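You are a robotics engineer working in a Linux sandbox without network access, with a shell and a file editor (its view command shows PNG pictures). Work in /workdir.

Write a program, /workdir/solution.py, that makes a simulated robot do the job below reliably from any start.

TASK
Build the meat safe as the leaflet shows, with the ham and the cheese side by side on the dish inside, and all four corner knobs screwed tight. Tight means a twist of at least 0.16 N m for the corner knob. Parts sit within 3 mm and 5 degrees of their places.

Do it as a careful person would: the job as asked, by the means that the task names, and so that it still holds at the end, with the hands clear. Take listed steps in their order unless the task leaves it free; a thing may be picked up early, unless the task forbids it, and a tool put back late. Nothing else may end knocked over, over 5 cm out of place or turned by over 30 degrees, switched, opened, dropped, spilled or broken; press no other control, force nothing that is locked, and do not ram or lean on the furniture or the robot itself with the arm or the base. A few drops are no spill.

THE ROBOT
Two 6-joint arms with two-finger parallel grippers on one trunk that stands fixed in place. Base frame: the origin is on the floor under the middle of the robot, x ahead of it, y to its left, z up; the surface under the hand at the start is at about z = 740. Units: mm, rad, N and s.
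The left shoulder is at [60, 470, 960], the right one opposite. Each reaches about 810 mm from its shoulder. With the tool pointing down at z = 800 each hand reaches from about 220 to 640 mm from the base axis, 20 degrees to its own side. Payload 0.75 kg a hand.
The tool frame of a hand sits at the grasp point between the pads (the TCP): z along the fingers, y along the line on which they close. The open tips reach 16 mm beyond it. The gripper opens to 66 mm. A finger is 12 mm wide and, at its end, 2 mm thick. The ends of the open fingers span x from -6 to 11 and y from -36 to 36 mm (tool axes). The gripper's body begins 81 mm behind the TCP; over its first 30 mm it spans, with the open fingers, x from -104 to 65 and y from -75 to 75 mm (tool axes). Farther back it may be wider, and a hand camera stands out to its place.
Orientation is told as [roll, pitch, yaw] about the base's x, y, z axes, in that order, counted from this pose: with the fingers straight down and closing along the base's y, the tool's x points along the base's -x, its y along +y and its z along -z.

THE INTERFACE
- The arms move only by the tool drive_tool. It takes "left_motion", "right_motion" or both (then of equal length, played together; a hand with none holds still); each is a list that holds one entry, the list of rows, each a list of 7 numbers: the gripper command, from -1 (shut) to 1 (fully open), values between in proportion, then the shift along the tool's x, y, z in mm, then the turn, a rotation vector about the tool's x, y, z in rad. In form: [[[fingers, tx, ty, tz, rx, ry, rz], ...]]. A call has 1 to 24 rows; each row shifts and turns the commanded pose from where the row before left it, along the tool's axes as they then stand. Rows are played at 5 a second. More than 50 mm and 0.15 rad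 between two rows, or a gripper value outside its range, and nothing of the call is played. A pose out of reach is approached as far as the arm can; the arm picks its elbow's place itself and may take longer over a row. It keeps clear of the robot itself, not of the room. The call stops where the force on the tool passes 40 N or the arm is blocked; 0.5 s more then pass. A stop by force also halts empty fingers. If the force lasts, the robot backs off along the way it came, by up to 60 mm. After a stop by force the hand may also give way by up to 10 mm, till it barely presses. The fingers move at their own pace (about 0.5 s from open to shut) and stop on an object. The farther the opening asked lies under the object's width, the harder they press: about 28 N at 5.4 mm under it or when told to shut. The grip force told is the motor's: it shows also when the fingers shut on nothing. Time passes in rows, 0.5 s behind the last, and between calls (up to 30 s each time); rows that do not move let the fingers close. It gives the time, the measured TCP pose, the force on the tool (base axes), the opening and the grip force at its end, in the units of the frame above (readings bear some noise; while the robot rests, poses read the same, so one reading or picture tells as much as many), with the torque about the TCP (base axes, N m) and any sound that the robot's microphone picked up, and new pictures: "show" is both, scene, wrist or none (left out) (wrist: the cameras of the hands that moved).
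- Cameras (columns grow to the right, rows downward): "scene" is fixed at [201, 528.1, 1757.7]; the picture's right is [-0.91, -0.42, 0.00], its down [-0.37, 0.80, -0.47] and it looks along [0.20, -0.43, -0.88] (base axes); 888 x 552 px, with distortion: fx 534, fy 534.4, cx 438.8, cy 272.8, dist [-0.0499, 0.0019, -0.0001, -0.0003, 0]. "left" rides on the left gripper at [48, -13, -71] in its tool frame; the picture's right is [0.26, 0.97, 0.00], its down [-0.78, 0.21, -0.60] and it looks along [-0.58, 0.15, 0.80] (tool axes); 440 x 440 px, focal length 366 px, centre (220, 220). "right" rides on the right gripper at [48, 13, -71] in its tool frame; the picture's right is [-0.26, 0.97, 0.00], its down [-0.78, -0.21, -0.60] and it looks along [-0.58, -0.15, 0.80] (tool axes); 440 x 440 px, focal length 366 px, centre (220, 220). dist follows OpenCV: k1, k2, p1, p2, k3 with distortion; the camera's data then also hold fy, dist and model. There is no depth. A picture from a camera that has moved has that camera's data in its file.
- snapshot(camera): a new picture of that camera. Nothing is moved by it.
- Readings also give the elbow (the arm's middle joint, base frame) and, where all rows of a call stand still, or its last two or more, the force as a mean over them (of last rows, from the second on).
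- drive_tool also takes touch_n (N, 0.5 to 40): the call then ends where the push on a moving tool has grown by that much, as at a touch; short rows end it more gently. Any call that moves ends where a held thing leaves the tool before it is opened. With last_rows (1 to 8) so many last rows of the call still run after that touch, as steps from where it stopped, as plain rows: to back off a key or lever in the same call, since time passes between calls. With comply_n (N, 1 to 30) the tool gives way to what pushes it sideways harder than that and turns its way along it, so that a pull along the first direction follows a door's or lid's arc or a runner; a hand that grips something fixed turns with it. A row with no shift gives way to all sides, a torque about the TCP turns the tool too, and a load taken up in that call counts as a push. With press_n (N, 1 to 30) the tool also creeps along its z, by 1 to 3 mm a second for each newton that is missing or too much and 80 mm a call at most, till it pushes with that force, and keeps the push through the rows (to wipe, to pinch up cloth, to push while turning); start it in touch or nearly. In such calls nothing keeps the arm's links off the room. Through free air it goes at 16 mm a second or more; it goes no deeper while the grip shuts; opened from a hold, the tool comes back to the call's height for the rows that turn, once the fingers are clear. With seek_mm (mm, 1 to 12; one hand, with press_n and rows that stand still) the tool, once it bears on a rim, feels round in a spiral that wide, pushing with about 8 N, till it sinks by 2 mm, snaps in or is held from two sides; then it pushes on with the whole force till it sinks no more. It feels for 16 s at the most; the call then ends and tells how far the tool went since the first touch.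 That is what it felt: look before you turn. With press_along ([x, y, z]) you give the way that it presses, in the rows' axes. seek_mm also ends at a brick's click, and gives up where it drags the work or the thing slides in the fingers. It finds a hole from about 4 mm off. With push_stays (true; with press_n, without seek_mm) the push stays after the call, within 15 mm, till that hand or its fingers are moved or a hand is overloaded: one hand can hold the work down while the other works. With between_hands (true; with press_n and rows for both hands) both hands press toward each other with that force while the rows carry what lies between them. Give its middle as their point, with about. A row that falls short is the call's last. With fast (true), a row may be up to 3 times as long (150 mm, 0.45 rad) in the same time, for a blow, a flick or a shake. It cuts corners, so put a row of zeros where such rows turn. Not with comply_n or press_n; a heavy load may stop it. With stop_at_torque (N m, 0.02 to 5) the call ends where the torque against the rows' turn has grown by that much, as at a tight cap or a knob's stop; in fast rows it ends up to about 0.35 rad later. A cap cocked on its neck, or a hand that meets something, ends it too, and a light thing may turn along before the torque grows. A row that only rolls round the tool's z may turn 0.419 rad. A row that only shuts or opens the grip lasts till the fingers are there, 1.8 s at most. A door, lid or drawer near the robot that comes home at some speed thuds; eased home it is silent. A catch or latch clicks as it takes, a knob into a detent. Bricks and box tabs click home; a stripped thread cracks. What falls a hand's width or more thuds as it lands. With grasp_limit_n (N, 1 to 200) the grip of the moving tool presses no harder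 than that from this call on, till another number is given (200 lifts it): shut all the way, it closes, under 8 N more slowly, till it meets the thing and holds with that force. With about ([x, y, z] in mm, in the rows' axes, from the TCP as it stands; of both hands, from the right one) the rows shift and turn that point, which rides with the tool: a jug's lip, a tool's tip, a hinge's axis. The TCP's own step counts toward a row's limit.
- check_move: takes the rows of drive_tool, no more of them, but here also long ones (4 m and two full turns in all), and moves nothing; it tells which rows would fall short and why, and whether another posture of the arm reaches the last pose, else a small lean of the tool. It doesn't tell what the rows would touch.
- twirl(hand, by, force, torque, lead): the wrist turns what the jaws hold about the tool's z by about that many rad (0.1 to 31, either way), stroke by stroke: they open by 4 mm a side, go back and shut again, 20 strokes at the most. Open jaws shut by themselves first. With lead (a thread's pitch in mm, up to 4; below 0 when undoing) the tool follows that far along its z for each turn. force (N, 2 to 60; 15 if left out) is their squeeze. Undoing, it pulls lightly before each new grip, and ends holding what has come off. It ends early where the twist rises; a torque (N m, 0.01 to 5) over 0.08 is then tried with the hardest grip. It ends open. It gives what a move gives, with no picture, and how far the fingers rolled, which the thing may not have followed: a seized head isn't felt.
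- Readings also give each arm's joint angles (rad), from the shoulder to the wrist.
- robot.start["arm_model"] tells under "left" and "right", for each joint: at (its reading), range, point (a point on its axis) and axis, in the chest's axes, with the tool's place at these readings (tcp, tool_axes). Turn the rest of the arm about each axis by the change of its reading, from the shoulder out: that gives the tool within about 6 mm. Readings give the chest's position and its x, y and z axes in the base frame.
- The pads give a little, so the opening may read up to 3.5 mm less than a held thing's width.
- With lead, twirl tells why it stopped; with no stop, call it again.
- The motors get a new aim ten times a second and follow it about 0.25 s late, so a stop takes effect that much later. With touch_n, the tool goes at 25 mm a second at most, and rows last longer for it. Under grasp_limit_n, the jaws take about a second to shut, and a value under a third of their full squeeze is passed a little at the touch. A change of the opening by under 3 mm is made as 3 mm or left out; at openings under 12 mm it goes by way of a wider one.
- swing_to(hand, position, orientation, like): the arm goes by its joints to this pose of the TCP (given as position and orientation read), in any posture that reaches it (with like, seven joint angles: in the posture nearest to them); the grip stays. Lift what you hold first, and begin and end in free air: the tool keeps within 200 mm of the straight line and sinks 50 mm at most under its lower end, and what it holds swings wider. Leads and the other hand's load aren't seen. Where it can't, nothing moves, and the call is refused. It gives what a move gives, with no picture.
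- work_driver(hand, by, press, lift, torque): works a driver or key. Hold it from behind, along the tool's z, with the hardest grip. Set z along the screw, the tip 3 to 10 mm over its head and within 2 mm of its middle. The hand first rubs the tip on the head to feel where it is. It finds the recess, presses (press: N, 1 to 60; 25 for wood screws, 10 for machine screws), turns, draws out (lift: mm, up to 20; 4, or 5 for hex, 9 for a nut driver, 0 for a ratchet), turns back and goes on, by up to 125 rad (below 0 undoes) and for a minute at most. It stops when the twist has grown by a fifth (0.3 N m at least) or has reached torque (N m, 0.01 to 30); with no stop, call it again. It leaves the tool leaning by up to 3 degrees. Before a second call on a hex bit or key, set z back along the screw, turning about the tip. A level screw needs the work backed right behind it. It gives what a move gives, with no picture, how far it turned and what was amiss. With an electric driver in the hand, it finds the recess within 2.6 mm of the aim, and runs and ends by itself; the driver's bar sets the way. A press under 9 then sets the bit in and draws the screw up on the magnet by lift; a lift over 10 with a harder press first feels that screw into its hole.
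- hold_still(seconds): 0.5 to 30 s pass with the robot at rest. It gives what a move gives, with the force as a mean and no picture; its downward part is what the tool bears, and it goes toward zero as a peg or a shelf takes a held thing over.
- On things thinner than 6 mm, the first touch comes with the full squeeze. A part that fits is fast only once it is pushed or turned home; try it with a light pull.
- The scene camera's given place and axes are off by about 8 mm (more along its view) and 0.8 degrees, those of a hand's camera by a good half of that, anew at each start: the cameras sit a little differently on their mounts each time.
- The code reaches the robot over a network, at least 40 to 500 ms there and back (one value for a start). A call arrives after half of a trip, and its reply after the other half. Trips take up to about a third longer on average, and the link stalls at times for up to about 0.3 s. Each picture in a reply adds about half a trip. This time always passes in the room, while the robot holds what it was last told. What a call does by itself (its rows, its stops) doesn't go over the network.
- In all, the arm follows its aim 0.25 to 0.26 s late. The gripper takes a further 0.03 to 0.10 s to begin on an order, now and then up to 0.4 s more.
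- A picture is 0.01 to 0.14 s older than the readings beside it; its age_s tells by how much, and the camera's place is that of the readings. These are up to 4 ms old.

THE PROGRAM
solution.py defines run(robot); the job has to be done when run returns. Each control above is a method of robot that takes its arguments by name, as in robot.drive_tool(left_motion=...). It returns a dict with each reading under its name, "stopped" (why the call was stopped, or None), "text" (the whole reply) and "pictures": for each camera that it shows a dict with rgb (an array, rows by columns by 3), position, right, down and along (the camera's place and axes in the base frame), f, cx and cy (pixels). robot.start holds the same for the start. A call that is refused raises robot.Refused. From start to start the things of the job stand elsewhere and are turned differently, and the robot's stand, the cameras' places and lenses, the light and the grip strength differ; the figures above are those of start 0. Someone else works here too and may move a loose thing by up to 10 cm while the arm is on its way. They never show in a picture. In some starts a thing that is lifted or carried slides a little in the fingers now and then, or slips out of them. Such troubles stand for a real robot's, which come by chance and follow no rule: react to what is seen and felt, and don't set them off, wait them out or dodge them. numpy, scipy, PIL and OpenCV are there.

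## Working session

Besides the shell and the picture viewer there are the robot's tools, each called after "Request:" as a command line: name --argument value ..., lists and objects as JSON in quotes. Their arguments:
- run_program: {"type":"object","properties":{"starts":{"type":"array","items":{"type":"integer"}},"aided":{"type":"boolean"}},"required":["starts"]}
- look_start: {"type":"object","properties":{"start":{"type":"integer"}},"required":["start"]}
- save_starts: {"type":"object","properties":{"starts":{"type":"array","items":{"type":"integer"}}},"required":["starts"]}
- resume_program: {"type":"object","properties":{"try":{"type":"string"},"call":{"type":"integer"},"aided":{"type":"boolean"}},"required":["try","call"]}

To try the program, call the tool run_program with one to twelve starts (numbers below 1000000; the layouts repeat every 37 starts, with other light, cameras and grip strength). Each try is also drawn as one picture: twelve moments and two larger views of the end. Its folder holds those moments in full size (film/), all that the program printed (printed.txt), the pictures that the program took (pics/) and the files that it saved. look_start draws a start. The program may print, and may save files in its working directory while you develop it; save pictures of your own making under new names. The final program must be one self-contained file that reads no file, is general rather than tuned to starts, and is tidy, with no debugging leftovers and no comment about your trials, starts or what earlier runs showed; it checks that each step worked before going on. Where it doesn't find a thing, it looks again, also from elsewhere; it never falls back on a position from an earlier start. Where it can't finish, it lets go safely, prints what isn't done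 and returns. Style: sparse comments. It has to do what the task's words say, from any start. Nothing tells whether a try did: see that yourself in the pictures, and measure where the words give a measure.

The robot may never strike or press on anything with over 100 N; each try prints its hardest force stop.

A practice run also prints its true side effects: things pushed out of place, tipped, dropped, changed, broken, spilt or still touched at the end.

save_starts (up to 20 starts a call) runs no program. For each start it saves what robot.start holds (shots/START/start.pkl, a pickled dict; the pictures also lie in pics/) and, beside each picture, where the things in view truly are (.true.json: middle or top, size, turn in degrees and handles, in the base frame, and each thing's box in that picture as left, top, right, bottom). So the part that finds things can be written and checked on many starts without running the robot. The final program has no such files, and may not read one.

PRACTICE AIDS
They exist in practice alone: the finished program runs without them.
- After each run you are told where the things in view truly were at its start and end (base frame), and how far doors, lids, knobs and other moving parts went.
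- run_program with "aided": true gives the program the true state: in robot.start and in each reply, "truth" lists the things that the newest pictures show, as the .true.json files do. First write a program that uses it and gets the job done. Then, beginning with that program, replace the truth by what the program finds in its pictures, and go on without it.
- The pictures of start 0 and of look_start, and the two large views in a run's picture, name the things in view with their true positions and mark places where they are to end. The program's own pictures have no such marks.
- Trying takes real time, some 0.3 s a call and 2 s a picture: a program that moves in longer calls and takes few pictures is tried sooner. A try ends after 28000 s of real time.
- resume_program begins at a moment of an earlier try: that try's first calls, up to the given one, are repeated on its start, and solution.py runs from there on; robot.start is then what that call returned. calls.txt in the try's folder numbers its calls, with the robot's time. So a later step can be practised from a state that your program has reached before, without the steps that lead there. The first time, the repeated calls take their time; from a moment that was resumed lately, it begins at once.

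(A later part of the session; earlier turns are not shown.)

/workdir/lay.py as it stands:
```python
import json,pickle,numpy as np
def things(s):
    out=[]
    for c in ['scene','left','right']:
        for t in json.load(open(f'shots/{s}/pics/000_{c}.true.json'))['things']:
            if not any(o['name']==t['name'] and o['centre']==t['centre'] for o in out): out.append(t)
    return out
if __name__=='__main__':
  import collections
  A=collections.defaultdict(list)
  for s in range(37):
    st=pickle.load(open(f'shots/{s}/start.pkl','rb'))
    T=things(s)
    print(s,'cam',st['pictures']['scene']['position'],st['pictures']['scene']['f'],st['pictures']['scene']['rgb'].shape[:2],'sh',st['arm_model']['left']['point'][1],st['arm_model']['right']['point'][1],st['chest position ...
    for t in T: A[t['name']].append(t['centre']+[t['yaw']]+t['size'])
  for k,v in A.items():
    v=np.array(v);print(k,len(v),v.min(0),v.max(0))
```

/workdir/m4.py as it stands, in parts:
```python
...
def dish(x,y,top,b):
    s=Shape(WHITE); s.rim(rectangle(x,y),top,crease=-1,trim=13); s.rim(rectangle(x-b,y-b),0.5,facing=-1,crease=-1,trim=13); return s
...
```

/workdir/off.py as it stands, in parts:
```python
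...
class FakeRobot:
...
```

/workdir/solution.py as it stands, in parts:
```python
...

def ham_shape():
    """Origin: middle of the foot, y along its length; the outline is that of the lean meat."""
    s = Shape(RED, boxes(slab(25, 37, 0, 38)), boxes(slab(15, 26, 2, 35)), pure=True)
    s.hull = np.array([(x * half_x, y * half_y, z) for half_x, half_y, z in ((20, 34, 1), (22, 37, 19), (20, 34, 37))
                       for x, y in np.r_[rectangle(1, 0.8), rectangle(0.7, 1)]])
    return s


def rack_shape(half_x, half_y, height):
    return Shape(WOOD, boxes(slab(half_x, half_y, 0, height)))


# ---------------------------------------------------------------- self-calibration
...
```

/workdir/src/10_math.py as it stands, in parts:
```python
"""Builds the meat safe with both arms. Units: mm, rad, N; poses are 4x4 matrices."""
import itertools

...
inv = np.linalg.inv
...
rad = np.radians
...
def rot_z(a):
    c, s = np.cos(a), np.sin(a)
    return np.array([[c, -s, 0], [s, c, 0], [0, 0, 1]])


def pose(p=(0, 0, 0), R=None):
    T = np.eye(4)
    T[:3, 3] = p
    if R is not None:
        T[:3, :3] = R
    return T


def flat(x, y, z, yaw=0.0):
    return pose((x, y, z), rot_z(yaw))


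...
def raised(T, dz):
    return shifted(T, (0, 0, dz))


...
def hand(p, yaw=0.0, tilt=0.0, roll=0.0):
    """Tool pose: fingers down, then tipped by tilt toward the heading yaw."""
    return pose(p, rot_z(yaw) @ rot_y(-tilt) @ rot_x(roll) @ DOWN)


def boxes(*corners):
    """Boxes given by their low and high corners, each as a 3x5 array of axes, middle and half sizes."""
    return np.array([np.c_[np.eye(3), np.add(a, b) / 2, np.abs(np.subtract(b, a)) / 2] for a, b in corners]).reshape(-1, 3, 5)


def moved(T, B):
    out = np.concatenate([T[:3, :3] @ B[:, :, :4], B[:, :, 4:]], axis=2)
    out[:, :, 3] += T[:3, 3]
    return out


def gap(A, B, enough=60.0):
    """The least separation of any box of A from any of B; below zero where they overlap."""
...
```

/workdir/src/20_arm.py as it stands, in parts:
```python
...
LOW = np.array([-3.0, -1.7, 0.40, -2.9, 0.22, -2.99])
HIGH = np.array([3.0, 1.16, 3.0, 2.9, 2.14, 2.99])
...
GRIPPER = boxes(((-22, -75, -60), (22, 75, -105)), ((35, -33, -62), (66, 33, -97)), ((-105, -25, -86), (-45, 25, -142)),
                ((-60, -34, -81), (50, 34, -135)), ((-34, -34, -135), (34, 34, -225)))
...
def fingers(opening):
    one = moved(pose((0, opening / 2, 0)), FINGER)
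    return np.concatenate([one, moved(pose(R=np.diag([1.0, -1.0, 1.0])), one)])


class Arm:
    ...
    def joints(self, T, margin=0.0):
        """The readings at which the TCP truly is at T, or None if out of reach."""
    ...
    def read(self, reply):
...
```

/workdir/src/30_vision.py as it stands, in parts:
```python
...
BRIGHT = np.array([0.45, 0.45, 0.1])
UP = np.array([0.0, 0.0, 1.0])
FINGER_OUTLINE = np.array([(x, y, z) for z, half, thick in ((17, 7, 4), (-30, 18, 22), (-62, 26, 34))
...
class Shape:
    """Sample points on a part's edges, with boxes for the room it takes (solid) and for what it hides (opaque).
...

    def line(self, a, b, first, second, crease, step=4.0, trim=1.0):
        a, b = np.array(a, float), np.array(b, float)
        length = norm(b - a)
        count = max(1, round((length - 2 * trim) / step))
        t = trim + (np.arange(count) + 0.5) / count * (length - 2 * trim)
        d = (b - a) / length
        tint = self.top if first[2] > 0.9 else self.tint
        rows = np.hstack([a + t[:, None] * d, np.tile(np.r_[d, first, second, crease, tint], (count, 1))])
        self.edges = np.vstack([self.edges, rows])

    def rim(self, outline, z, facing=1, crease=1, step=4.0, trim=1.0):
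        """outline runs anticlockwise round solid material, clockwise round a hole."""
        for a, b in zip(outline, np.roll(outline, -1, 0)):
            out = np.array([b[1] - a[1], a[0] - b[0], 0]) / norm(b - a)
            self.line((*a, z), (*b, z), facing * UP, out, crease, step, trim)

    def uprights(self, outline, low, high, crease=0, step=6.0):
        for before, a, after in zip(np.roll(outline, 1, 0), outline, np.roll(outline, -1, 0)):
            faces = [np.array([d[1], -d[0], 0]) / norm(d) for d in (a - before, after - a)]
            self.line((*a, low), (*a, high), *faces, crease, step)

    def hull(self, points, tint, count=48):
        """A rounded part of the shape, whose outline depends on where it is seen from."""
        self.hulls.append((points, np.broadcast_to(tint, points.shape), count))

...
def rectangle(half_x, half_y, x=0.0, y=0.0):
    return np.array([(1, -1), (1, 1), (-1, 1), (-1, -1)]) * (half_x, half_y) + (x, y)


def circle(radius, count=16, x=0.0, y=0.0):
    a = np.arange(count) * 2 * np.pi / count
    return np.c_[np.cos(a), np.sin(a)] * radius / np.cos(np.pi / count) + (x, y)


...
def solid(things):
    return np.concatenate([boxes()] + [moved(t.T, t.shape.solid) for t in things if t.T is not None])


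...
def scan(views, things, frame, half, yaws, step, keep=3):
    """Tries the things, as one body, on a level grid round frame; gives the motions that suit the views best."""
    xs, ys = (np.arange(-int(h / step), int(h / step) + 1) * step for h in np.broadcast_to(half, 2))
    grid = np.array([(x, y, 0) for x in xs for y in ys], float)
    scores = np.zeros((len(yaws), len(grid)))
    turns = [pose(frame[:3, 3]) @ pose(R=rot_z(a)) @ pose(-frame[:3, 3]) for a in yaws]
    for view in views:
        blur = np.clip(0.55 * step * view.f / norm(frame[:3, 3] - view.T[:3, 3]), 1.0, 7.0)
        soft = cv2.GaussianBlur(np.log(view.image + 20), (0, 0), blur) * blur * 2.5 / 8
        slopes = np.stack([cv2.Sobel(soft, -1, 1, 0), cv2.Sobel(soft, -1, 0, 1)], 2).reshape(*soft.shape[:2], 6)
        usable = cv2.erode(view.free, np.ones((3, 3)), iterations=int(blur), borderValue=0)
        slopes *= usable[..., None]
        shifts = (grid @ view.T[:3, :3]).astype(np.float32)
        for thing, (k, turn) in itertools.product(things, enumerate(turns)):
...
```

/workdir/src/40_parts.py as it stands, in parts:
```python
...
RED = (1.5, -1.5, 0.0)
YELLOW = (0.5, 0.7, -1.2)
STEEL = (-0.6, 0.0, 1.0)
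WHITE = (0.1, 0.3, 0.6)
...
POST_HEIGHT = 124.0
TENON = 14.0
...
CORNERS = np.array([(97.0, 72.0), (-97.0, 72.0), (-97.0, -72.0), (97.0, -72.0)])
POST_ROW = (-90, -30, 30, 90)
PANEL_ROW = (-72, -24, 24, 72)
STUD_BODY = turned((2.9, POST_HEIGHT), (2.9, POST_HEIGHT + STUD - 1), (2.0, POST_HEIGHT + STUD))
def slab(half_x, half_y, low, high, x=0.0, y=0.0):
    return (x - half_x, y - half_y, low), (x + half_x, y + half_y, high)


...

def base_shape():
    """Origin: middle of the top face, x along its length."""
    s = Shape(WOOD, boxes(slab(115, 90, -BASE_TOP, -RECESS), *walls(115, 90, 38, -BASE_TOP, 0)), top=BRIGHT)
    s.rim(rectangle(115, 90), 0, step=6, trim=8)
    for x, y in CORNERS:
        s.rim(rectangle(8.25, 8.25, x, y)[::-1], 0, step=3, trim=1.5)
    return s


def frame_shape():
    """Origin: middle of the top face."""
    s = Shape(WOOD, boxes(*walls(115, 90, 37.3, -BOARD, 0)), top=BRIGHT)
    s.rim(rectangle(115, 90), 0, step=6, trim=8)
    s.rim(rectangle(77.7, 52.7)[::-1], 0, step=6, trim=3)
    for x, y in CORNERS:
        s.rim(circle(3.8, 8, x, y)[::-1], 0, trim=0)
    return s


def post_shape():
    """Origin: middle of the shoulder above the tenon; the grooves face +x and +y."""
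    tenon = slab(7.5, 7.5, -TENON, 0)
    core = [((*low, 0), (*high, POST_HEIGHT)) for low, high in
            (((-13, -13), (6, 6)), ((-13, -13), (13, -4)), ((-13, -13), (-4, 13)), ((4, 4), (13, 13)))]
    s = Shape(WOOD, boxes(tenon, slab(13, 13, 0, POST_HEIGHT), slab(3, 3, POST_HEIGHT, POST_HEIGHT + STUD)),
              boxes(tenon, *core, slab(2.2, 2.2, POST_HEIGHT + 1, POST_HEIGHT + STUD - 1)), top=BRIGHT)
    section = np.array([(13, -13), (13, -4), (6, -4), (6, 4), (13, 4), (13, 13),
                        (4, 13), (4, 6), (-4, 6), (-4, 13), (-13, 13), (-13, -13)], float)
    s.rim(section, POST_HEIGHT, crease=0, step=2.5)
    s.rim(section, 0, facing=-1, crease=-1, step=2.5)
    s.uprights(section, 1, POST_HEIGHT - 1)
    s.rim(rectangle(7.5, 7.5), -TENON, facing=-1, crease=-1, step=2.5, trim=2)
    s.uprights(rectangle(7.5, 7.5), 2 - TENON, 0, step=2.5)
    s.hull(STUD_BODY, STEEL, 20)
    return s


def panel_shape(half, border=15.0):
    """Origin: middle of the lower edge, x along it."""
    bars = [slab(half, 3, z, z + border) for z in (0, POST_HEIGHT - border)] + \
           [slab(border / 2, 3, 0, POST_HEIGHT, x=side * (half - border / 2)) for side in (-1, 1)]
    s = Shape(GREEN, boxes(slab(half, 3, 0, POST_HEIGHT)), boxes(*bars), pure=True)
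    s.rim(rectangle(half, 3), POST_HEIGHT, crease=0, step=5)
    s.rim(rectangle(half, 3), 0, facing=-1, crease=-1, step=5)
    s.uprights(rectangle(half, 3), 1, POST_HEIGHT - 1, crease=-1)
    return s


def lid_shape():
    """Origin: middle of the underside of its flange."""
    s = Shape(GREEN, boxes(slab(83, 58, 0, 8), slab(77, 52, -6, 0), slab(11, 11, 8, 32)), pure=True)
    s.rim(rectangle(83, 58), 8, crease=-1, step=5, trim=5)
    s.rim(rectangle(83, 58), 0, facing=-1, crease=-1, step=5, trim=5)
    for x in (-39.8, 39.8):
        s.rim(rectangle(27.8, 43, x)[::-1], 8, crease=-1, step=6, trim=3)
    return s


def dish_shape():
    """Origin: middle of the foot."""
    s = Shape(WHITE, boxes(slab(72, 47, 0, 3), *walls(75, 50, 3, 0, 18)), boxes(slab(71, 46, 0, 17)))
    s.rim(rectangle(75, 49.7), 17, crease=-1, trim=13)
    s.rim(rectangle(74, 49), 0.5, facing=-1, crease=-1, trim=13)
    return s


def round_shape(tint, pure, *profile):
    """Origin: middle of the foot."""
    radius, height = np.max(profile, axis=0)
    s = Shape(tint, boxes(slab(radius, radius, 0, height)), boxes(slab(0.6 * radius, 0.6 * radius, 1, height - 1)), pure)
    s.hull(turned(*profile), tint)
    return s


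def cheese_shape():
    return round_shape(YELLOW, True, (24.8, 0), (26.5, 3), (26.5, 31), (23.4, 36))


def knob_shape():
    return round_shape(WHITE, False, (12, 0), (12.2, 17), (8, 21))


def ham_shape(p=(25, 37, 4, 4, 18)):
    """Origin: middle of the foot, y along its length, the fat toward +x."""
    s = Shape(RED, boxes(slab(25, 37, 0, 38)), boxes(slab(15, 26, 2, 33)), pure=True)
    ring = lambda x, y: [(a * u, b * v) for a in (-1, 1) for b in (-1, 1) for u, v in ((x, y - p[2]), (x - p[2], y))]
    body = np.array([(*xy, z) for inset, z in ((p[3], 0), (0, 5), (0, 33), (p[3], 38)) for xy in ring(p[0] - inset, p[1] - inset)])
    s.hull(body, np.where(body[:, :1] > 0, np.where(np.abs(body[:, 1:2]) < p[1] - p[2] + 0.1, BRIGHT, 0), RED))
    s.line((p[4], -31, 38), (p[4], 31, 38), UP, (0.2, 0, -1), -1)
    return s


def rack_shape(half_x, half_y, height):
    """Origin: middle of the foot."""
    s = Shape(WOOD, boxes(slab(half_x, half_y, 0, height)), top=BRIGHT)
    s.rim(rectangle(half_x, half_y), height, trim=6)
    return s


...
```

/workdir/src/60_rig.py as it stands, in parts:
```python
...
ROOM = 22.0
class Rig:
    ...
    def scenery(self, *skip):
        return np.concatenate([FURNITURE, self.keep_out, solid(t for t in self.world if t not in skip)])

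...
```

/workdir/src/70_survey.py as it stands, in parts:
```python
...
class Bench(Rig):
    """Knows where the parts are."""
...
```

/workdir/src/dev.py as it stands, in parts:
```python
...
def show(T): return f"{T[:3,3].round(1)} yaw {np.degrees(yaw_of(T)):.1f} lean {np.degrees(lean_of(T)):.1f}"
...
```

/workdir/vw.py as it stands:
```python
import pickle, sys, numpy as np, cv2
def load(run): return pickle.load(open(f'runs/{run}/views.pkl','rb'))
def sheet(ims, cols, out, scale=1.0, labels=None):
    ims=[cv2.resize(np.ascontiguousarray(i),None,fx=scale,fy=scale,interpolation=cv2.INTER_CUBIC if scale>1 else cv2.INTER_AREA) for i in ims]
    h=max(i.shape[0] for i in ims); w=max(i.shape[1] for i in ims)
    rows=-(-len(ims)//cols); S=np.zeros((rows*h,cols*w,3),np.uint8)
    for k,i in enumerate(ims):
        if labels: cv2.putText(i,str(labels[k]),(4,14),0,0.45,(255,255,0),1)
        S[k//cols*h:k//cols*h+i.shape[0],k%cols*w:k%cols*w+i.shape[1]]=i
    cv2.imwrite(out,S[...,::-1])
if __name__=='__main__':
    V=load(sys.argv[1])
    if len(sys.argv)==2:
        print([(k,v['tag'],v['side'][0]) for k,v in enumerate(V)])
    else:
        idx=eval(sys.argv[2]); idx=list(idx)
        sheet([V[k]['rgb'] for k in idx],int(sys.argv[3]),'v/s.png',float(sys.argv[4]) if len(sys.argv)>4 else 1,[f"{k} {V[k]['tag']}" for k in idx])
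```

View /workdir/v/s.png

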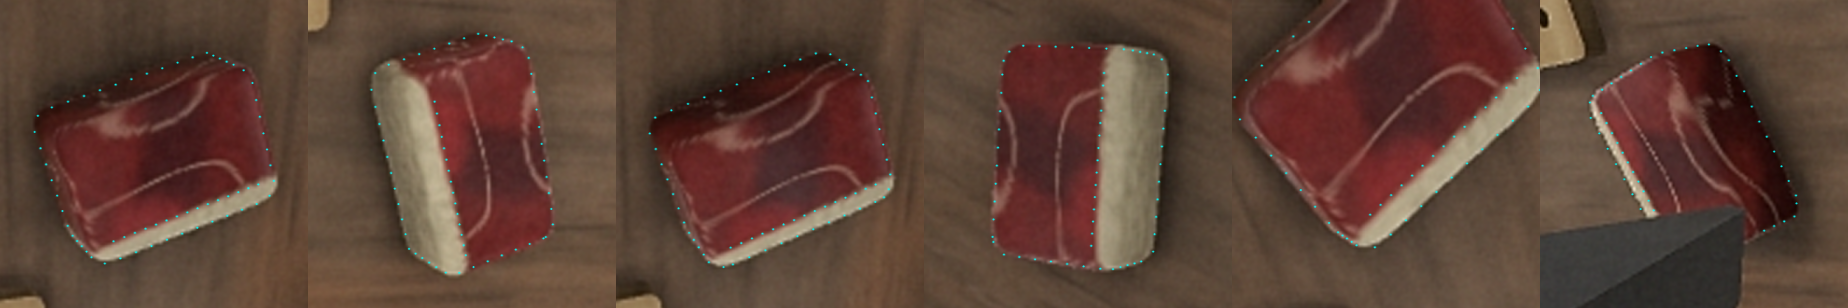

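```bash
cd /workdir; python3 - <<'EOF'
p='src/40_parts.py'; s=open(p).read()
a=s.index("def ham_shape"); b=s.index("def rack_shape")
s=s[:a]+'''def ham_shape():
    """Origin: middle of the foot, y along its length, the fat toward +x."""
    s = Shape(RED, boxes(slab(25, 37, 0, 38)), boxes(slab(15, 26, 2, 33)), pure=True)
    body = np.array([(a * (x - inset), b * (y - inset), z) for inset, z in ((2.5, 0), (0, 5), (0, 33), (2.5, 38))
                     for a in (-1, 1) for b in (-1, 1) for x, y in ((24.5, 32), (20.5, 36))])
    s.hull(body, np.where(body[:, :1] > 0, np.where(np.abs(body[:, 1:2]) < 33, BRIGHT, 0), RED))
    s.line((15.5, -31, 38), (15.5, 31, 38), UP, (0.2, 0, -1), -1)
    s.hold(50, 65, [((0, y, 28), yaw, abs(y) / 12) for y in (0, -17, 17) for yaw in QUARTERS[1::2]], force=5)
    return s


'''+s[b:]
s=s.replace("POST_ROW =","QUARTERS = np.arange(4) * np.pi / 2\nALL_ROUND = np.arange(16) * np.pi / 8\nPOST_ROW =",1)
s=s.replace('''    s.hull(STUD_BODY, STEEL, 20)
''','''    s.hull(STUD_BODY, STEEL, 20)
    s.hold(26, 44, [((0, 0, z), yaw, (106 - z) / 100) for z in (106, 85, 60) for yaw in QUARTERS], rise=TENON + 25)
''')
s=s.replace('''    s.uprights(rectangle(half, 3), 1, POST_HEIGHT - 1, crease=-1)
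''','''    s.uprights(rectangle(half, 3), 1, POST_HEIGHT - 1, crease=-1)
    s.hold(6, 26, [((x, 0, POST_HEIGHT - 6), yaw, (x / 45) ** 2) for x in np.arange(-4, 5) * 13.0 if abs(x) < half - 24
                   for yaw in QUARTERS[::2]], rise=40)
''')
s=s.replace('''        s.rim(rectangle(27.8, 43, x)[::-1], 8, crease=-1, step=6, trim=3)
''','''        s.rim(rectangle(27.8, 43, x)[::-1], 8, crease=-1, step=6, trim=3)
    s.hold(22, 46, [((0, 0, 28.5), yaw, 0) for yaw in ALL_ROUND], core=slice(0, 2))
''')
s=s.replace('''    s.rim(rectangle(74, 49), 0.5, facing=-1, crease=-1, trim=13)
''','''    s.rim(rectangle(74, 49), 0.5, facing=-1, crease=-1, trim=13)
    s.hold(3, 24, along_walls(73.5, 48.5, 22.5, (0, -20, 20)))
''')
s=s.replace('''        s.rim(circle(3.8, 8, x, y)[::-1], 0, trim=0)
''','''        s.rim(circle(3.8, 8, x, y)[::-1], 0, trim=0)
    s.hold(37.3, 56, along_walls(96.3, 71.3, 7, (0, -15, 15, -30, 30)))
''')
s=s.replace('''def base_shape():''','''def along_walls(half_x, half_y, z, offsets):
    """Places to take a tray or frame by a side; the middle of a long side is best."""
    spots = [((d, side * half_y, z), yaw, (d / 30) ** 2) for yaw in QUARTERS[::2] for side in (-1, 1) for d in offsets]
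    return spots + [((side * half_x, d, z), yaw, 1 + (d / 30) ** 2) for yaw in QUARTERS[1::2] for side in (-1, 1) for d in offsets]


def base_shape():''')
s=s.replace('''    return round_shape(YELLOW, True, (24.8, 0), (26.5, 3), (26.5, 31), (23.4, 36))
''','''    s = round_shape(YELLOW, True, (24.8, 0), (26.5, 3), (26.5, 31), (23.4, 36))
    s.hold(53, 66, [((0, 0, 27), yaw, 0) for yaw in ALL_ROUND], force=5, core=slice(0))
    return s
''').replace('''    return round_shape(WHITE, False, (12, 0), (12.2, 17), (8, 21))
''','''    s = round_shape(WHITE, False, (12, 0), (12.2, 17), (8, 21))
    s.hold(24.5, 42, [((0, 0, 19.5), yaw, 0) for yaw in ALL_ROUND], tilts=[0], core=slice(0))
    return s
''')
open(p,'w').write(s)
p='src/30_vision.py'; s=open(p).read()
s=s.replace('''    def line(self, a, b, first''','''    def hold(self, width, opening, spots, force=200, rise=30, tilts=TILTS, core=slice(None)):
        """Lists the tool poses that take the part at the spots (place, heading, cost), each with its cost."""
        self.width, self.opening, self.force, self.rise, self.grasps = width, opening, force, rise, []
        for (place, yaw, cost), tilt in itertools.product(spots, tilts):
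            G = hand(place, yaw, tilt)
            if gap(moved(G, GRIPPER), self.solid) > 4 and gap(moved(G, fingers(opening)), self.solid[core]) > 0.5:
                self.grasps.append((cost + 2 * tilt ** 2 + 0.3 * (tilt < 0), G))

    def line(self, a, b, first''')
s=s.replace("UP = np.array(","TILTS = (0, 0.2, 0.4, 0.55, 0.7, 0.85, -0.2, -0.4, -0.55, -0.7)\nUP = np.array(")
s=s.replace('''    """Tries the things, as one body, on a level grid round frame;''','''    """Tries the things, as one body, on a grid in frame's x-y plane;''')
s=s.replace("grid = np.array([(x, y, 0) for x in xs for y in ys], float)","grid = np.array([(x, y, 0) for x in xs for y in ys], float) @ frame[:3, :3].T")
s=s.replace("turns = [pose(frame[:3, 3]) @ pose(R=rot_z(a)) @ pose(-frame[:3, 3]) for a in yaws]","turns = [frame @ pose(R=rot_z(a)) @ inv(frame) for a in yaws]")
open(p,'w').write(s)
EOF
cat > src/75_plan.py <<'EOF'


# ---------------------------------------------------------------- choosing grasps

BACK = pose((0, 0, -60))
HANDOVER_COST = 3.0
Plan = collections.namedtuple("Plan", "cost giver first arm grasp goal meeting", defaults=[None])


def strain(arm, shape, tool, rise, obstacles):
    """How awkward it is to come to this grasp from behind and to raise it; infinite where it can't be done."""
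    cost, postures = 0.0, []
    for T, opening in ((tool, shape.opening), (raised(tool, rise), shape.width), (tool @ BACK, shape.opening)):
        q = arm.joints(T, 0.08)
        if q is None or postures and np.abs(q - postures[0]).max() > 1.1:
            return np.inf
        postures.append(q)
    for q, opening in zip(postures, (shape.opening, shape.width, shape.opening)):
        body = arm.body(q, opening)
        room, tips = gap(body[:6], obstacles, 25), gap(body[6:], obstacles, 8)
        if room < 5 or tips < 0.3:
            return np.inf
        limits = np.minimum(q - LOW, HIGH - q)[2:]
        cost = max(cost, (25 - room) / 15 + (8 - tips) / 10 + 2 * np.clip(0.45 - limits, 0, 1).sum())
    return cost


def hands_apart(shape, first, second):
    one, two = (np.concatenate([GRIPPER, fingers(shape.opening)]) for _ in range(2))
    return min(gap(moved(first @ a, one), moved(second @ b, two))
               for a, b in ((np.eye(4), np.eye(4)), (BACK, np.eye(4)), (np.eye(4), BACK))) > 5


def meeting_place(thing, giver, first, taker, second, obstacles):
    """Where in mid-air the thing can change hands, and at what cost."""
    best = np.inf, None
    for x, y, z, yaw in itertools.product((340, 400, 280), (0, 70, -70), (880, 950), ALL_ROUND):
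        T = flat(x, y, z, yaw)
        q, p = giver.joints(T @ first, 0.2), taker.joints(T @ second, 0.2)
        if q is not None and p is not None and gap(moved(T, thing.shape.solid), obstacles) > ROOM:
            cost = abs(y) / 200 + abs(x - 340) / 200 + (z - 880) / 200
            if cost < best[0] and gap(giver.body(q)[:1], taker.body(p)) > 30 and gap(giver.body(q), taker.body(p)[:1]) > 30:
                cost += sum(strain(arm, thing.shape, T @ G, 0, obstacles) for arm, G in ((giver, first), (taker, second)))
                best = min(best, (cost, T), key=lambda b: b[0])
    return best


def best_plan(rig, thing, goals, rise):
    """The easiest way to bring the thing to one of the goals, by one hand or from hand to hand."""
    shape, obstacles = thing.shape, rig.scenery(thing)
    holders = [arm for arm in rig.arms if arm.held is thing]
    if holders:
        picks = [(0.0, holders[0], inv(thing.grip))]
    else:
        picks = [(cost + strain(arm, shape, thing.T @ G, shape.rise, obstacles), arm, G)
                 for arm in rig.arms for cost, G in shape.grasps]
        picks = sorted((p for p in picks if p[0] < np.inf), key=lambda p: p[0])
    plans = [Plan(cost + strain(arm, shape, goal @ G, rise, obstacles), arm, G, arm, G, goal)
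             for cost, arm, G in picks for goal in goals]
    best = min(plans + [Plan(np.inf, *[None] * 5)], key=lambda p: p.cost)
    if picks and best.cost > picks[0][0] + HANDOVER_COST:
        places = [(cost + strain(arm, shape, goal @ G, rise, obstacles), arm, G, goal)
                  for arm in rig.arms for cost, G in shape.grasps for goal in goals]
        pairs = [Plan(a + b + HANDOVER_COST, giver, first, arm, G, goal) for a, giver, first in picks
                 for b, arm, G, goal in places if arm is not giver and a + b + HANDOVER_COST < best.cost]
        pairs = (p for p in sorted(pairs, key=lambda p: p.cost) if hands_apart(shape, p.first, p.grasp))
        for pair in itertools.islice(pairs, 40):
            if pair.cost < best.cost:
                cost, T = meeting_place(thing, pair.giver, pair.first, pair.arm, pair.grasp, obstacles)
                best = min(best, pair._replace(cost=pair.cost + cost / 2, meeting=T), key=lambda p: p.cost)
    return best
EOF
sed -i 's/^import itertools/import collections\nimport itertools/' src/10_math.py
cat > t3.py <<'EOF'
from off import *
from lay import things
import time
def setup(s):
    j=Bench(FakeRobot(s)); T=things(s); g=lambda n:[t for t in T if n in t['name']]
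    P=lambda t,z:flat(t['centre'][0],t['centre'][1],z,rad(t['yaw']))
    j.base.T=P(g('safe base')[0],768.6)
    if j.base.T[1,0]<0: j.base.T=j.base.T@flat(0,0,0,np.pi)
    j.world=[j.base]
    for th,n,z in ((j.dish,'dish',740),(j.ham,'ham',740),(j.cheese,'cheese',740),(j.frame,'frame',752),(j.lid,'lid',746)):
        if not g(n): print('missing',n); continue
        th.T=P(g(n)[0],z); j.world.append(th)
    posts=sorted(g('corner post'),key=lambda t:t['centre'][0])
    for th,t in zip(j.posts,posts): th.T=P(t,762); j.world.append(th)
    pn=sorted(g('panel'),key=lambda t:t['centre'][1])
    for th,t in zip(j.panels,pn): th.T=P(t,748); j.world.append(th)
    if len(posts)<4 or len(pn)<4: print('missing',len(posts),len(pn))
    return j
def desc(p):
    if p.cost==np.inf: return '  ----NONE----  '
    tl=lambda G:np.degrees(np.arccos(-G[2,2]))*(1 if G[2,0]<=0 else -1)
    return f"{p.giver.side[0]}{tl(p.first):+03.0f}"+(f">{p.arm.side[0]}{tl(p.grasp):+03.0f}" if p.meeting is not None else '     ')+f" {p.cost:3.1f}"
if __name__=='__main__':
  for s in eval(sys.argv[1]):
    j=setup(s); B=j.base.T; t0=time.time(); out=[]
    def do(cands,goals,rise):
        p,th=min(((best_plan(j,th,goals,rise),th) for th in cands),key=lambda x:x[0].cost); out.append(desc(p)); th.T=goals[0] if p.goal is None else p.goal; return th
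    do([j.dish],[B@flat(0,0,-3,a) for a in (0,np.pi)],30)
    do([j.ham],[B@flat(35,0,0,a) for a in (0,np.pi)],40)
    do([j.cheese],[B@flat(-35.5,0,0,a) for a in ALL_ROUND],40)
    left=list(j.posts)
    for k in (2,3,1,0):
        x,y=CORNERS[k]; left.remove(do(left,[B@flat(x,y,0,np.pi+k*np.pi/2)],40))
    left=list(j.panels)
    for x,y,a,half in ((0,-72,0,90),(-97,0,np.pi/2,65),(97,0,np.pi/2,65),(0,72,0,90)):
        left.remove(do([p for p in left if p.shape.solid[0,0,4]==half],[B@flat(x,y,0,a+b) for b in (0,np.pi)],140))
    do([j.frame],[B@flat(0,0,136,a) for a in (0,np.pi)],40)
    print(f'{s:2d}',B[:2,3],'|'.join(out),f'{time.time()-t0:.0f}s',flush=True)
EOF
(timeout 560 python3 t3.py "range(0,37,2)" > v/a.txt &  timeout 560 python3 t3.py "range(1,37,2)" > v/b.txt; wait); cat v/a.txt v/b.txt | sort -n
```

```text
 0 [375.  69.] l+23      2.5|  ----NONE----  |r+11      0.4|l+32      1.4|l+00      0.0|l+11      0.1|l+00      0.0|l+11      0.4|l+49>r-11 6.1|l+00      0.0|l+00      0.0|r+23      1.0 20s
 1 [359.  56.] l+00      0.7|  ----NONE----  |r+00      0.3|l+32      1.4|l+00      0.0|l+23      0.3|l+00      0.0|l+11      0.7|l+49>r-11 6.5|l+00      0.0|l+00      0.0|r+23      1.5 20s
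 2 [369.  53.] l+11      1.0|  ----NONE----  |r+23      0.5|l+32      1.5|l+00      0.0|l+23      0.3|l+00      0.0|l-23      1.0|l+49>r-11 7.8|l+00      0.0|l+00      0.0|r+23      1.4 17s
 3 [387. -38.] r-32>l+11 7.6|  ----NONE----  |r+00      0.3|r+40      1.8|l+11      0.1|l+32      1.9|l+00      0.0|l-23      2.3|l+49>r-11 6.1|l+00      0.3|l+11      0.7|r+00      0.5 48s
 4 [398.  64.] l+32      2.5|  ----NONE----  |r+23      0.5|l+40      1.6|l+00      0.0|l+11      0.1|l+00      0.0|l+11      0.9|l+49>r-11 6.2|l+00      0.0|l+00      0.0|r+23      1.0 18s
 5 [369. -42.] r+23      3.4|  ----NONE----  |r+00      0.3|  ----NONE----  |l+11      0.1|l+23      1.6|l+00      0.0|l+32      4.0|l-32>r-23 6.9|l-11      0.4|l+11      0.4|r+00      0.5 38s
 6 [367.  94.] l+00      0.6|  ----NONE----  |r+11      0.4|l-11      1.1|l+00      0.0|l+00      0.6|l+11      0.1|l+11      0.2|l+11      1.2|l+00      0.0|l+00      0.0|r+23      1.3 4s
 7 [401.  52.] l+23      2.9|  ----NONE----  |r+11      0.4|l+40      1.6|l+00      0.0|l+11      1.1|l+00      0.0|l-23      1.0|l-32>r-23 6.5|l+00      0.0|l+00      0.0|r+11      0.9 12s
 8 [374. -49.]   ----NONE----  |  ----NONE----  |r+11      0.4|r+49      2.7|l+11      0.1|l+32      1.7|l+00      0.0|l-32      2.3|l-40>r-11 6.2|l-11      0.4|l+11      0.7|r+00      0.5 48s
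 9 [479. -91.]   ----NONE----  |  ----NONE----  |r+00      0.3|r+40      2.1|r+40      2.2|  ----NONE----  |l+23      1.7|l-11>r-40 6.7|l+32>r-23 6.4|l-23>r+32 7.6|l-32      3.4|r+00      0.5 35s
10 [391. -47.] r-23      3.0|  ----NONE----  |r+00      0.3|  ----NONE----  |l+11      0.1|l+40      1.6|l+00      0.0|l-32      2.9|l+32>r-23 6.3|l-11      0.4|l+11      0.7|r+00      0.5 58s
11 [396.  -5.]   ----NONE----  |  ----NONE----  |r+00      0.3|l+49      2.9|l+11      0.1|l+23      1.3|l+00      0.0|l-32      1.8|l+49>r-11 5.8|l+00      0.1|l+11      0.3|r+00      0.6 54s
12 [416.  -1.] r+40>l+00 6.7|  ----NONE----  |r+00      0.3|  ----NONE----  |l+11      0.1|l+23      1.7|l+00      0.0|l+23      2.4|l-23>r+32 7.7|l+00      0.1|l+11      0.4|r+00      0.7 23s
13 [362.  60.] l+00      1.2|  ----NONE----  |r+23      0.5|l+32      1.4|l+00      0.0|l+00      1.0|l+00      0.0|l+11      0.4|l+49>r-11 5.9|l+00      0.0|l+00      0.0|r-23      1.4 29s
14 [393. -45.] r+40      3.6|  ----NONE----  |r+11      0.4|r+40      1.6|l+11      0.4|l+32      1.4|l+00      0.0|l+40      4.3|l+49>r-11 5.8|l-11      0.5|l+11      0.7|r+00      0.5 65s
15 [413.  53.]   ----NONE----  |  ----NONE----  |r+11      0.5|l+40      2.0|l+00      0.0|l-11      0.5|l+00      0.1|l-23      1.6|l+32>r-23 6.7|l+00      0.0|l+00      0.0|r+23      1.0 21s
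16 [424.  -7.]   ----NONE----  |  ----NONE----  |r+11      0.4|  ----NONE----  |l+11      0.1|l+32      1.3|l+00      0.0|l-32      3.2|l+32>r-23 6.6|l+00      0.4|l+11      0.4|r+11      0.7 33s
17 [431. 105.] l+32      2.1|  ----NONE----  |r+32      0.8|l+32      1.4|l+00      0.0|l+00      0.7|l+11      0.2|l+11      0.7|l-32      2.3|l+00      0.0|l+00      0.0|r-32      2.2 2s
18 [ 399. -107.]   ----NONE----  |  ----NONE----  |r+00      0.3|r+23      1.4|r+32      1.4|l+49      3.7|l+00      0.0|l+40>r-23 5.5|l+40>r-23 6.0|l-23      1.2|l-23      1.6|r+00      0.5 92s
19 [442.   7.]   ----NONE----  |  ----NONE----  |r+11      0.4|  ----NONE----  |l+11      0.1|l+23      1.7|l+00      0.0|l-40      2.6|l+49>r-11 5.8|l-11      0.4|l+11      0.4|r+11      0.7 34s
20 [380. -35.] r+32      3.3|  ----NONE----  |r+32      0.9|r+49      2.5|l+11      0.1|l+32      1.4|l+11      0.1|l-32      1.8|l+49>r-11 5.9|l+00      0.2|l+11      0.5|r+00      0.5 59s
21 [380.  57.] l+23      1.9|  ----NONE----  |r+11      0.4|l+40      1.7|l+00      0.0|l+11      0.1|l+00      0.0|l-23      1.0|l-23      2.0|l+00      0.0|l+00      0.0|r+23      1.2 4s
22 [376. 104.] l+00      0.6|  ----NONE----  |r+23      0.5|l-11      1.1|l+00      0.0|l+00      0.1|l+11      0.1|l+11      0.3|l+11      0.5|l+00      0.0|l+00      0.0|r+23      1.4 3s
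23 [368.  56.] l+23      2.4|  ----NONE----  |r+32      0.8|l+32      1.4|l+00      0.0|l+11      0.2|l+00      0.0|l+11      0.4|l-32>r-23 6.6|l+00      0.0|l+00      0.0|r+11      0.8 15s
24 [395. -46.] r+23      3.1|  ----NONE----  |r+00      0.3|r+40      1.6|l+23      0.7|l+32      2.0|l+00      0.0|l+32>r-23 6.1|l+32>r-23 7.4|l-11      0.5|l+11      0.7|r+00      0.5 47s
25 [378. -47.] r+23      2.2|  ----NONE----  |r+23      0.5|r+40      1.7|l+11      0.1|l+32      1.6|l+00      0.0|l-32      1.8|l+32>r-23 6.0|l-11      0.4|l+11      0.7|r+00      0.5 59s
26 [379.  90.] l+00      0.6|  ----NONE----  |  ----NONE----  |l+23      1.2|l+00      0.0|l+00      0.0|l+00      0.0|l+11      0.4|l-23      1.3|l+00      0.0|l+00      0.0|r+23      1.0 4s
27 [404.  55.] l+23      1.6|  ----NONE----  |r+11      0.4|l+40      1.8|l+00      0.0|l-11      0.4|l+00      0.0|l-23      1.0|l+49>r-11 5.8|l+00      0.0|l+00      0.0|r+11      1.0 26s
28 [357.  51.] l+11      1.4|  ----NONE----  |r+11      0.4|l+32      1.5|l+00      0.0|l+23      0.4|l+00      0.0|l+11      0.4|l+49>r-11 5.5|l+00      0.0|l+00      0.0|r+23      1.0 32s
29 [ 460. -110.] r+32      4.4|  ----NONE----  |r+00      0.3|r+49      2.5|r+40      1.2|  ----NONE----  |l+32      0.8|l+40>r-23 5.6|l+49>r-11 5.5|l+32      2.4|l-40      2.6|r+00      0.5 46s
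31 [461.  71.]   ----NONE----  |  ----NONE----  |r+23      0.5|l+49      2.7|l+00      0.4|l+23      1.2|l+00      0.0|l-32      1.8|l+40      3.3|l+00      0.0|l+00      0.1|r+23      1.5 5s
33 [391. -44.] r+32      2.8|  ----NONE----  |r+00      0.3|r+40      1.6|l+11      0.5|l+32      2.0|l+00      0.0|l-40      3.1|l+49>r-11 6.1|l-11      0.4|l+11      0.7|r+00      0.5 59s
35 [402.  16.]   ----NONE----  |  ----NONE----  |r+00      0.3|l+40      2.4|l+00      0.1|l+23      1.2|l+00      0.0|l-23      1.7|l-23>r+32 7.1|l+00      0.0|l+11      0.2|r+11      0.7 20s
```

```bash
cd /workdir; cat > t4.py <<'EOF'
from t3 import *
j=setup(16); B=j.base.T
for n in 'dish ham cheese frame lid'.split(): print(n,len(getattr(j,n).shape.grasps))
print(len(j.posts[0].shape.grasps),len(j.panels[0].shape.grasps),len(j.panels[1].shape.grasps))
def d(G): return (G[:3,3].round().tolist(), round(np.degrees(np.arctan2(-G[0,1],G[1,1]))), round(np.degrees(np.arccos(-G[2,2]))*(1 if G[2,0]<=0 else -1)))
def opts(th,T,rise):
    ob=j.scenery(th); o=[(round(c+strain(a,th.shape,T@G,rise,ob),1),a.side,d(G)) for a in j.arms for c,G in th.shape.grasps]
    return sorted(x for x in o if x[0]<99)
print('dish pick',show(j.dish.T),opts(j.dish,j.dish.T,30)[:8])
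print('dish place',opts(j.dish,B@flat(0,0,-3),30)[:8])
j.dish.T=B@flat(0,0,-3)
print('ham pick',show(j.ham.T),opts(j.ham,j.ham.T,30)[:8])
print('ham place',opts(j.ham,B@flat(35,0,0),30)[:8])
j.ham.T=B@flat(35,0,0); j.cheese.T=B@flat(-35,0,0)
print('post pick',opts(j.posts[0],j.posts[0].T,40))
print('post place',opts(j.posts[0],B@flat(-97,-72,0,0),40))
import itertools
s=j.posts[0].shape
print([(d(a),d(b)) for (_,a),(_,b) in itertools.product(s.grasps,s.grasps) if abs(d(a)[1])==0 and hands_apart(s,a,b)])
EOF
python3 t4.py
```

```text
dish 236
ham 60
cheese 160
frame 368
lid 160
68 130 154
dish pick [611.  -3. 740.] yaw -98.0 lean 0.0 []
dish place [(np.float64(0.4), 'right', ([0.0, 48.0, 22.0], 0, 0)), (np.float64(0.4), 'right', ([0.0, 48.0, 22.0], 180, 0)), (np.float64(0.5), 'left', ([0.0, 48.0, 22.0], 0, 0)), (np.float64(0.5), 'left', ([0.0, 48.0, 22.0], 180, 0)), (np.float64(0.7), 'left', ([0.0, 48.0, 22.0], 180, 11)), (np.float64(0.7), 'right', ([0.0, 48.0, 22.0], 0, 11)), (np.float64(0.9), 'left', ([0.0, 48.0, 22.0], 0, -11)), (np.float64(0.9), 'left', ([20.0, 48.0, 22.0], 0, 0))]
ham pick [ 632. -142.  740.] yaw -17.0 lean 0.0 [(np.float64(3.1), 'right', ([0.0, -17.0, 28.0], 90, 32)), (np.float64(3.4), 'right', ([0.0, -17.0, 28.0], -90, -32))]
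ham place []
post pick [(0.0, 'left', ([0.0, 0.0, 106.0], 90, 0)), (0.1, 'left', ([0.0, 0.0, 106.0], 90, 11)), (np.float64(0.3), 'left', ([0.0, 0.0, 106.0], -90, 0)), (0.4, 'left', ([0.0, 0.0, 106.0], -90, -11)), (np.float64(0.5), 'left', ([0.0, 0.0, 106.0], 90, 23)), (np.float64(0.6), 'left', ([0.0, 0.0, 106.0], 90, -11)), (np.float64(0.8), 'left', ([0.0, 0.0, 106.0], -90, -23)), (np.float64(0.9), 'left', ([0.0, 0.0, 106.0], 90, 32)), (np.float64(1.0), 'left', ([0.0, 0.0, 106.0], 0, 0)), (np.float64(1.0), 'left', ([0.0, 0.0, 106.0], 180, 0)), (np.float64(1.1), 'left', ([0.0, 0.0, 106.0], 0, 11)), (np.float64(1.1), 'left', ([0.0, 0.0, 106.0], 180, 11)), (np.float64(1.2), 'left', ([0.0, 0.0, 85.0], 90, 32)), (np.float64(1.2), 'left', ([0.0, 0.0, 106.0], -90, -32)), (np.float64(1.2), 'left', ([0.0, 0.0, 106.0], 0, 23)), (np.float64(1.2), 'left', ([0.0, 0.0, 106.0], 180, 23)), (np.float64(1.3), 'left', ([0.0, 0.0, 106.0], 180, 32)), (np.float64(1.4), 'left', ([0.0, 0.0, 106.0], -90, 11)), (np.float64(1.4), 'left', ([0.0, 0.0, 106.0], 0, -11)), (np.float64(1.4), 'left', ([0.0, 0.0, 106.0], 180, -11)), (np.float64(1.5), 'left', ([0.0, 0.0, 85.0], -90, -32)), (np.float64(1.5), 'left', ([0.0, 0.0, 106.0], 0, -23)), (np.float64(1.5), 'left', ([0.0, 0.0, 106.0], 90, 40)), (np.float64(1.5), 'left', ([0.0, 0.0, 106.0], 180, -23)), (np.float64(1.5), 'left', ([0.0, 0.0, 106.0], 180, 40)), (np.float64(1.6), 'left', ([0.0, 0.0, 106.0], 0, -32)), (np.float64(1.7), 'left', ([0.0, 0.0, 85.0], 90, 40)), (np.float64(1.8), 'left', ([0.0, 0.0, 106.0], -90, -40)), (np.float64(1.8), 'left', ([0.0, 0.0, 106.0], 0, -40)), (np.float64(1.9), 'left', ([0.0, 0.0, 106.0], 0, 32)), (np.float64(2.0), 'left', ([0.0, 0.0, 85.0], -90, -40)), (np.float64(2.1), 'left', ([0.0, 0.0, 106.0], 180, 49)), (np.float64(2.2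), 'left', ([0.0, 0.0, 106.0], 180, -32)), (np.float64(2.4), 'left', ([0.0, 0.0, 85.0], 180, 40)), (np.float64(2.4), 'left', ([0.0, 0.0, 85.0], 180, 49)), (np.float64(2.6), 'left', ([0.0, 0.0, 85.0], 0, -40)), (np.float64(2.8), 'left', ([0.0, 0.0, 60.0], 90, 40))]
post place [(0.1, 'right', ([0.0, 0.0, 106.0], -90, 11)), (0.1, 'right', ([0.0, 0.0, 106.0], 0, 11)), (0.3, 'right', ([0.0, 0.0, 106.0], -90, 23)), (0.3, 'right', ([0.0, 0.0, 106.0], 0, 23)), (0.4, 'right', ([0.0, 0.0, 106.0], 90, -11)), (0.4, 'right', ([0.0, 0.0, 106.0], 180, -11)), (0.6, 'right', ([0.0, 0.0, 106.0], -90, 32)), (0.6, 'right', ([0.0, 0.0, 106.0], 0, 32)), (0.6, 'right', ([0.0, 0.0, 106.0], 90, -23)), (0.6, 'right', ([0.0, 0.0, 106.0], 180, -23)), (np.float64(0.7), 'right', ([0.0, 0.0, 106.0], -90, 0)), (np.float64(0.7), 'right', ([0.0, 0.0, 106.0], 0, 0)), (np.float64(0.7), 'right', ([0.0, 0.0, 106.0], 90, 0)), (np.float64(0.7), 'right', ([0.0, 0.0, 106.0], 180, 0)), (0.8, 'right', ([0.0, 0.0, 85.0], -90, 32)), (0.8, 'right', ([0.0, 0.0, 85.0], 0, 32)), (0.9, 'right', ([0.0, 0.0, 106.0], 90, -32)), (0.9, 'right', ([0.0, 0.0, 106.0], 180, -32)), (1.0, 'right', ([0.0, 0.0, 106.0], -90, 40)), (1.0, 'right', ([0.0, 0.0, 106.0], 0, 40)), (1.1, 'right', ([0.0, 0.0, 85.0], 90, -32)), (1.1, 'right', ([0.0, 0.0, 85.0], 180, -32)), (1.2, 'right', ([0.0, 0.0, 85.0], -90, 40)), (1.2, 'right', ([0.0, 0.0, 85.0], 0, 40)), (1.3, 'right', ([0.0, 0.0, 106.0], 90, -40)), (1.3, 'right', ([0.0, 0.0, 106.0], 180, -40)), (1.4, 'right', ([0.0, 0.0, 60.0], 0, 40)), (1.4, 'right', ([0.0, 0.0, 106.0], -90, 49)), (1.4, 'right', ([0.0, 0.0, 106.0], 0, 49)), (np.float64(1.5), 'right', ([0.0, 0.0, 60.0], -90, 40)), (1.5, 'right', ([0.0, 0.0, 85.0], 90, -40)), (1.5, 'right', ([0.0, 0.0, 85.0], 180, -40)), (1.7, 'right', ([0.0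, 0.0, 85.0], -90, 49)), (1.7, 'right', ([0.0, 0.0, 85.0], 0, 49)), (1.9, 'right', ([0.0, 0.0, 60.0], 0, 49)), (np.float64(2.6), 'right', ([0.0, 0.0, 60.0], -90, 49))]
[]
```

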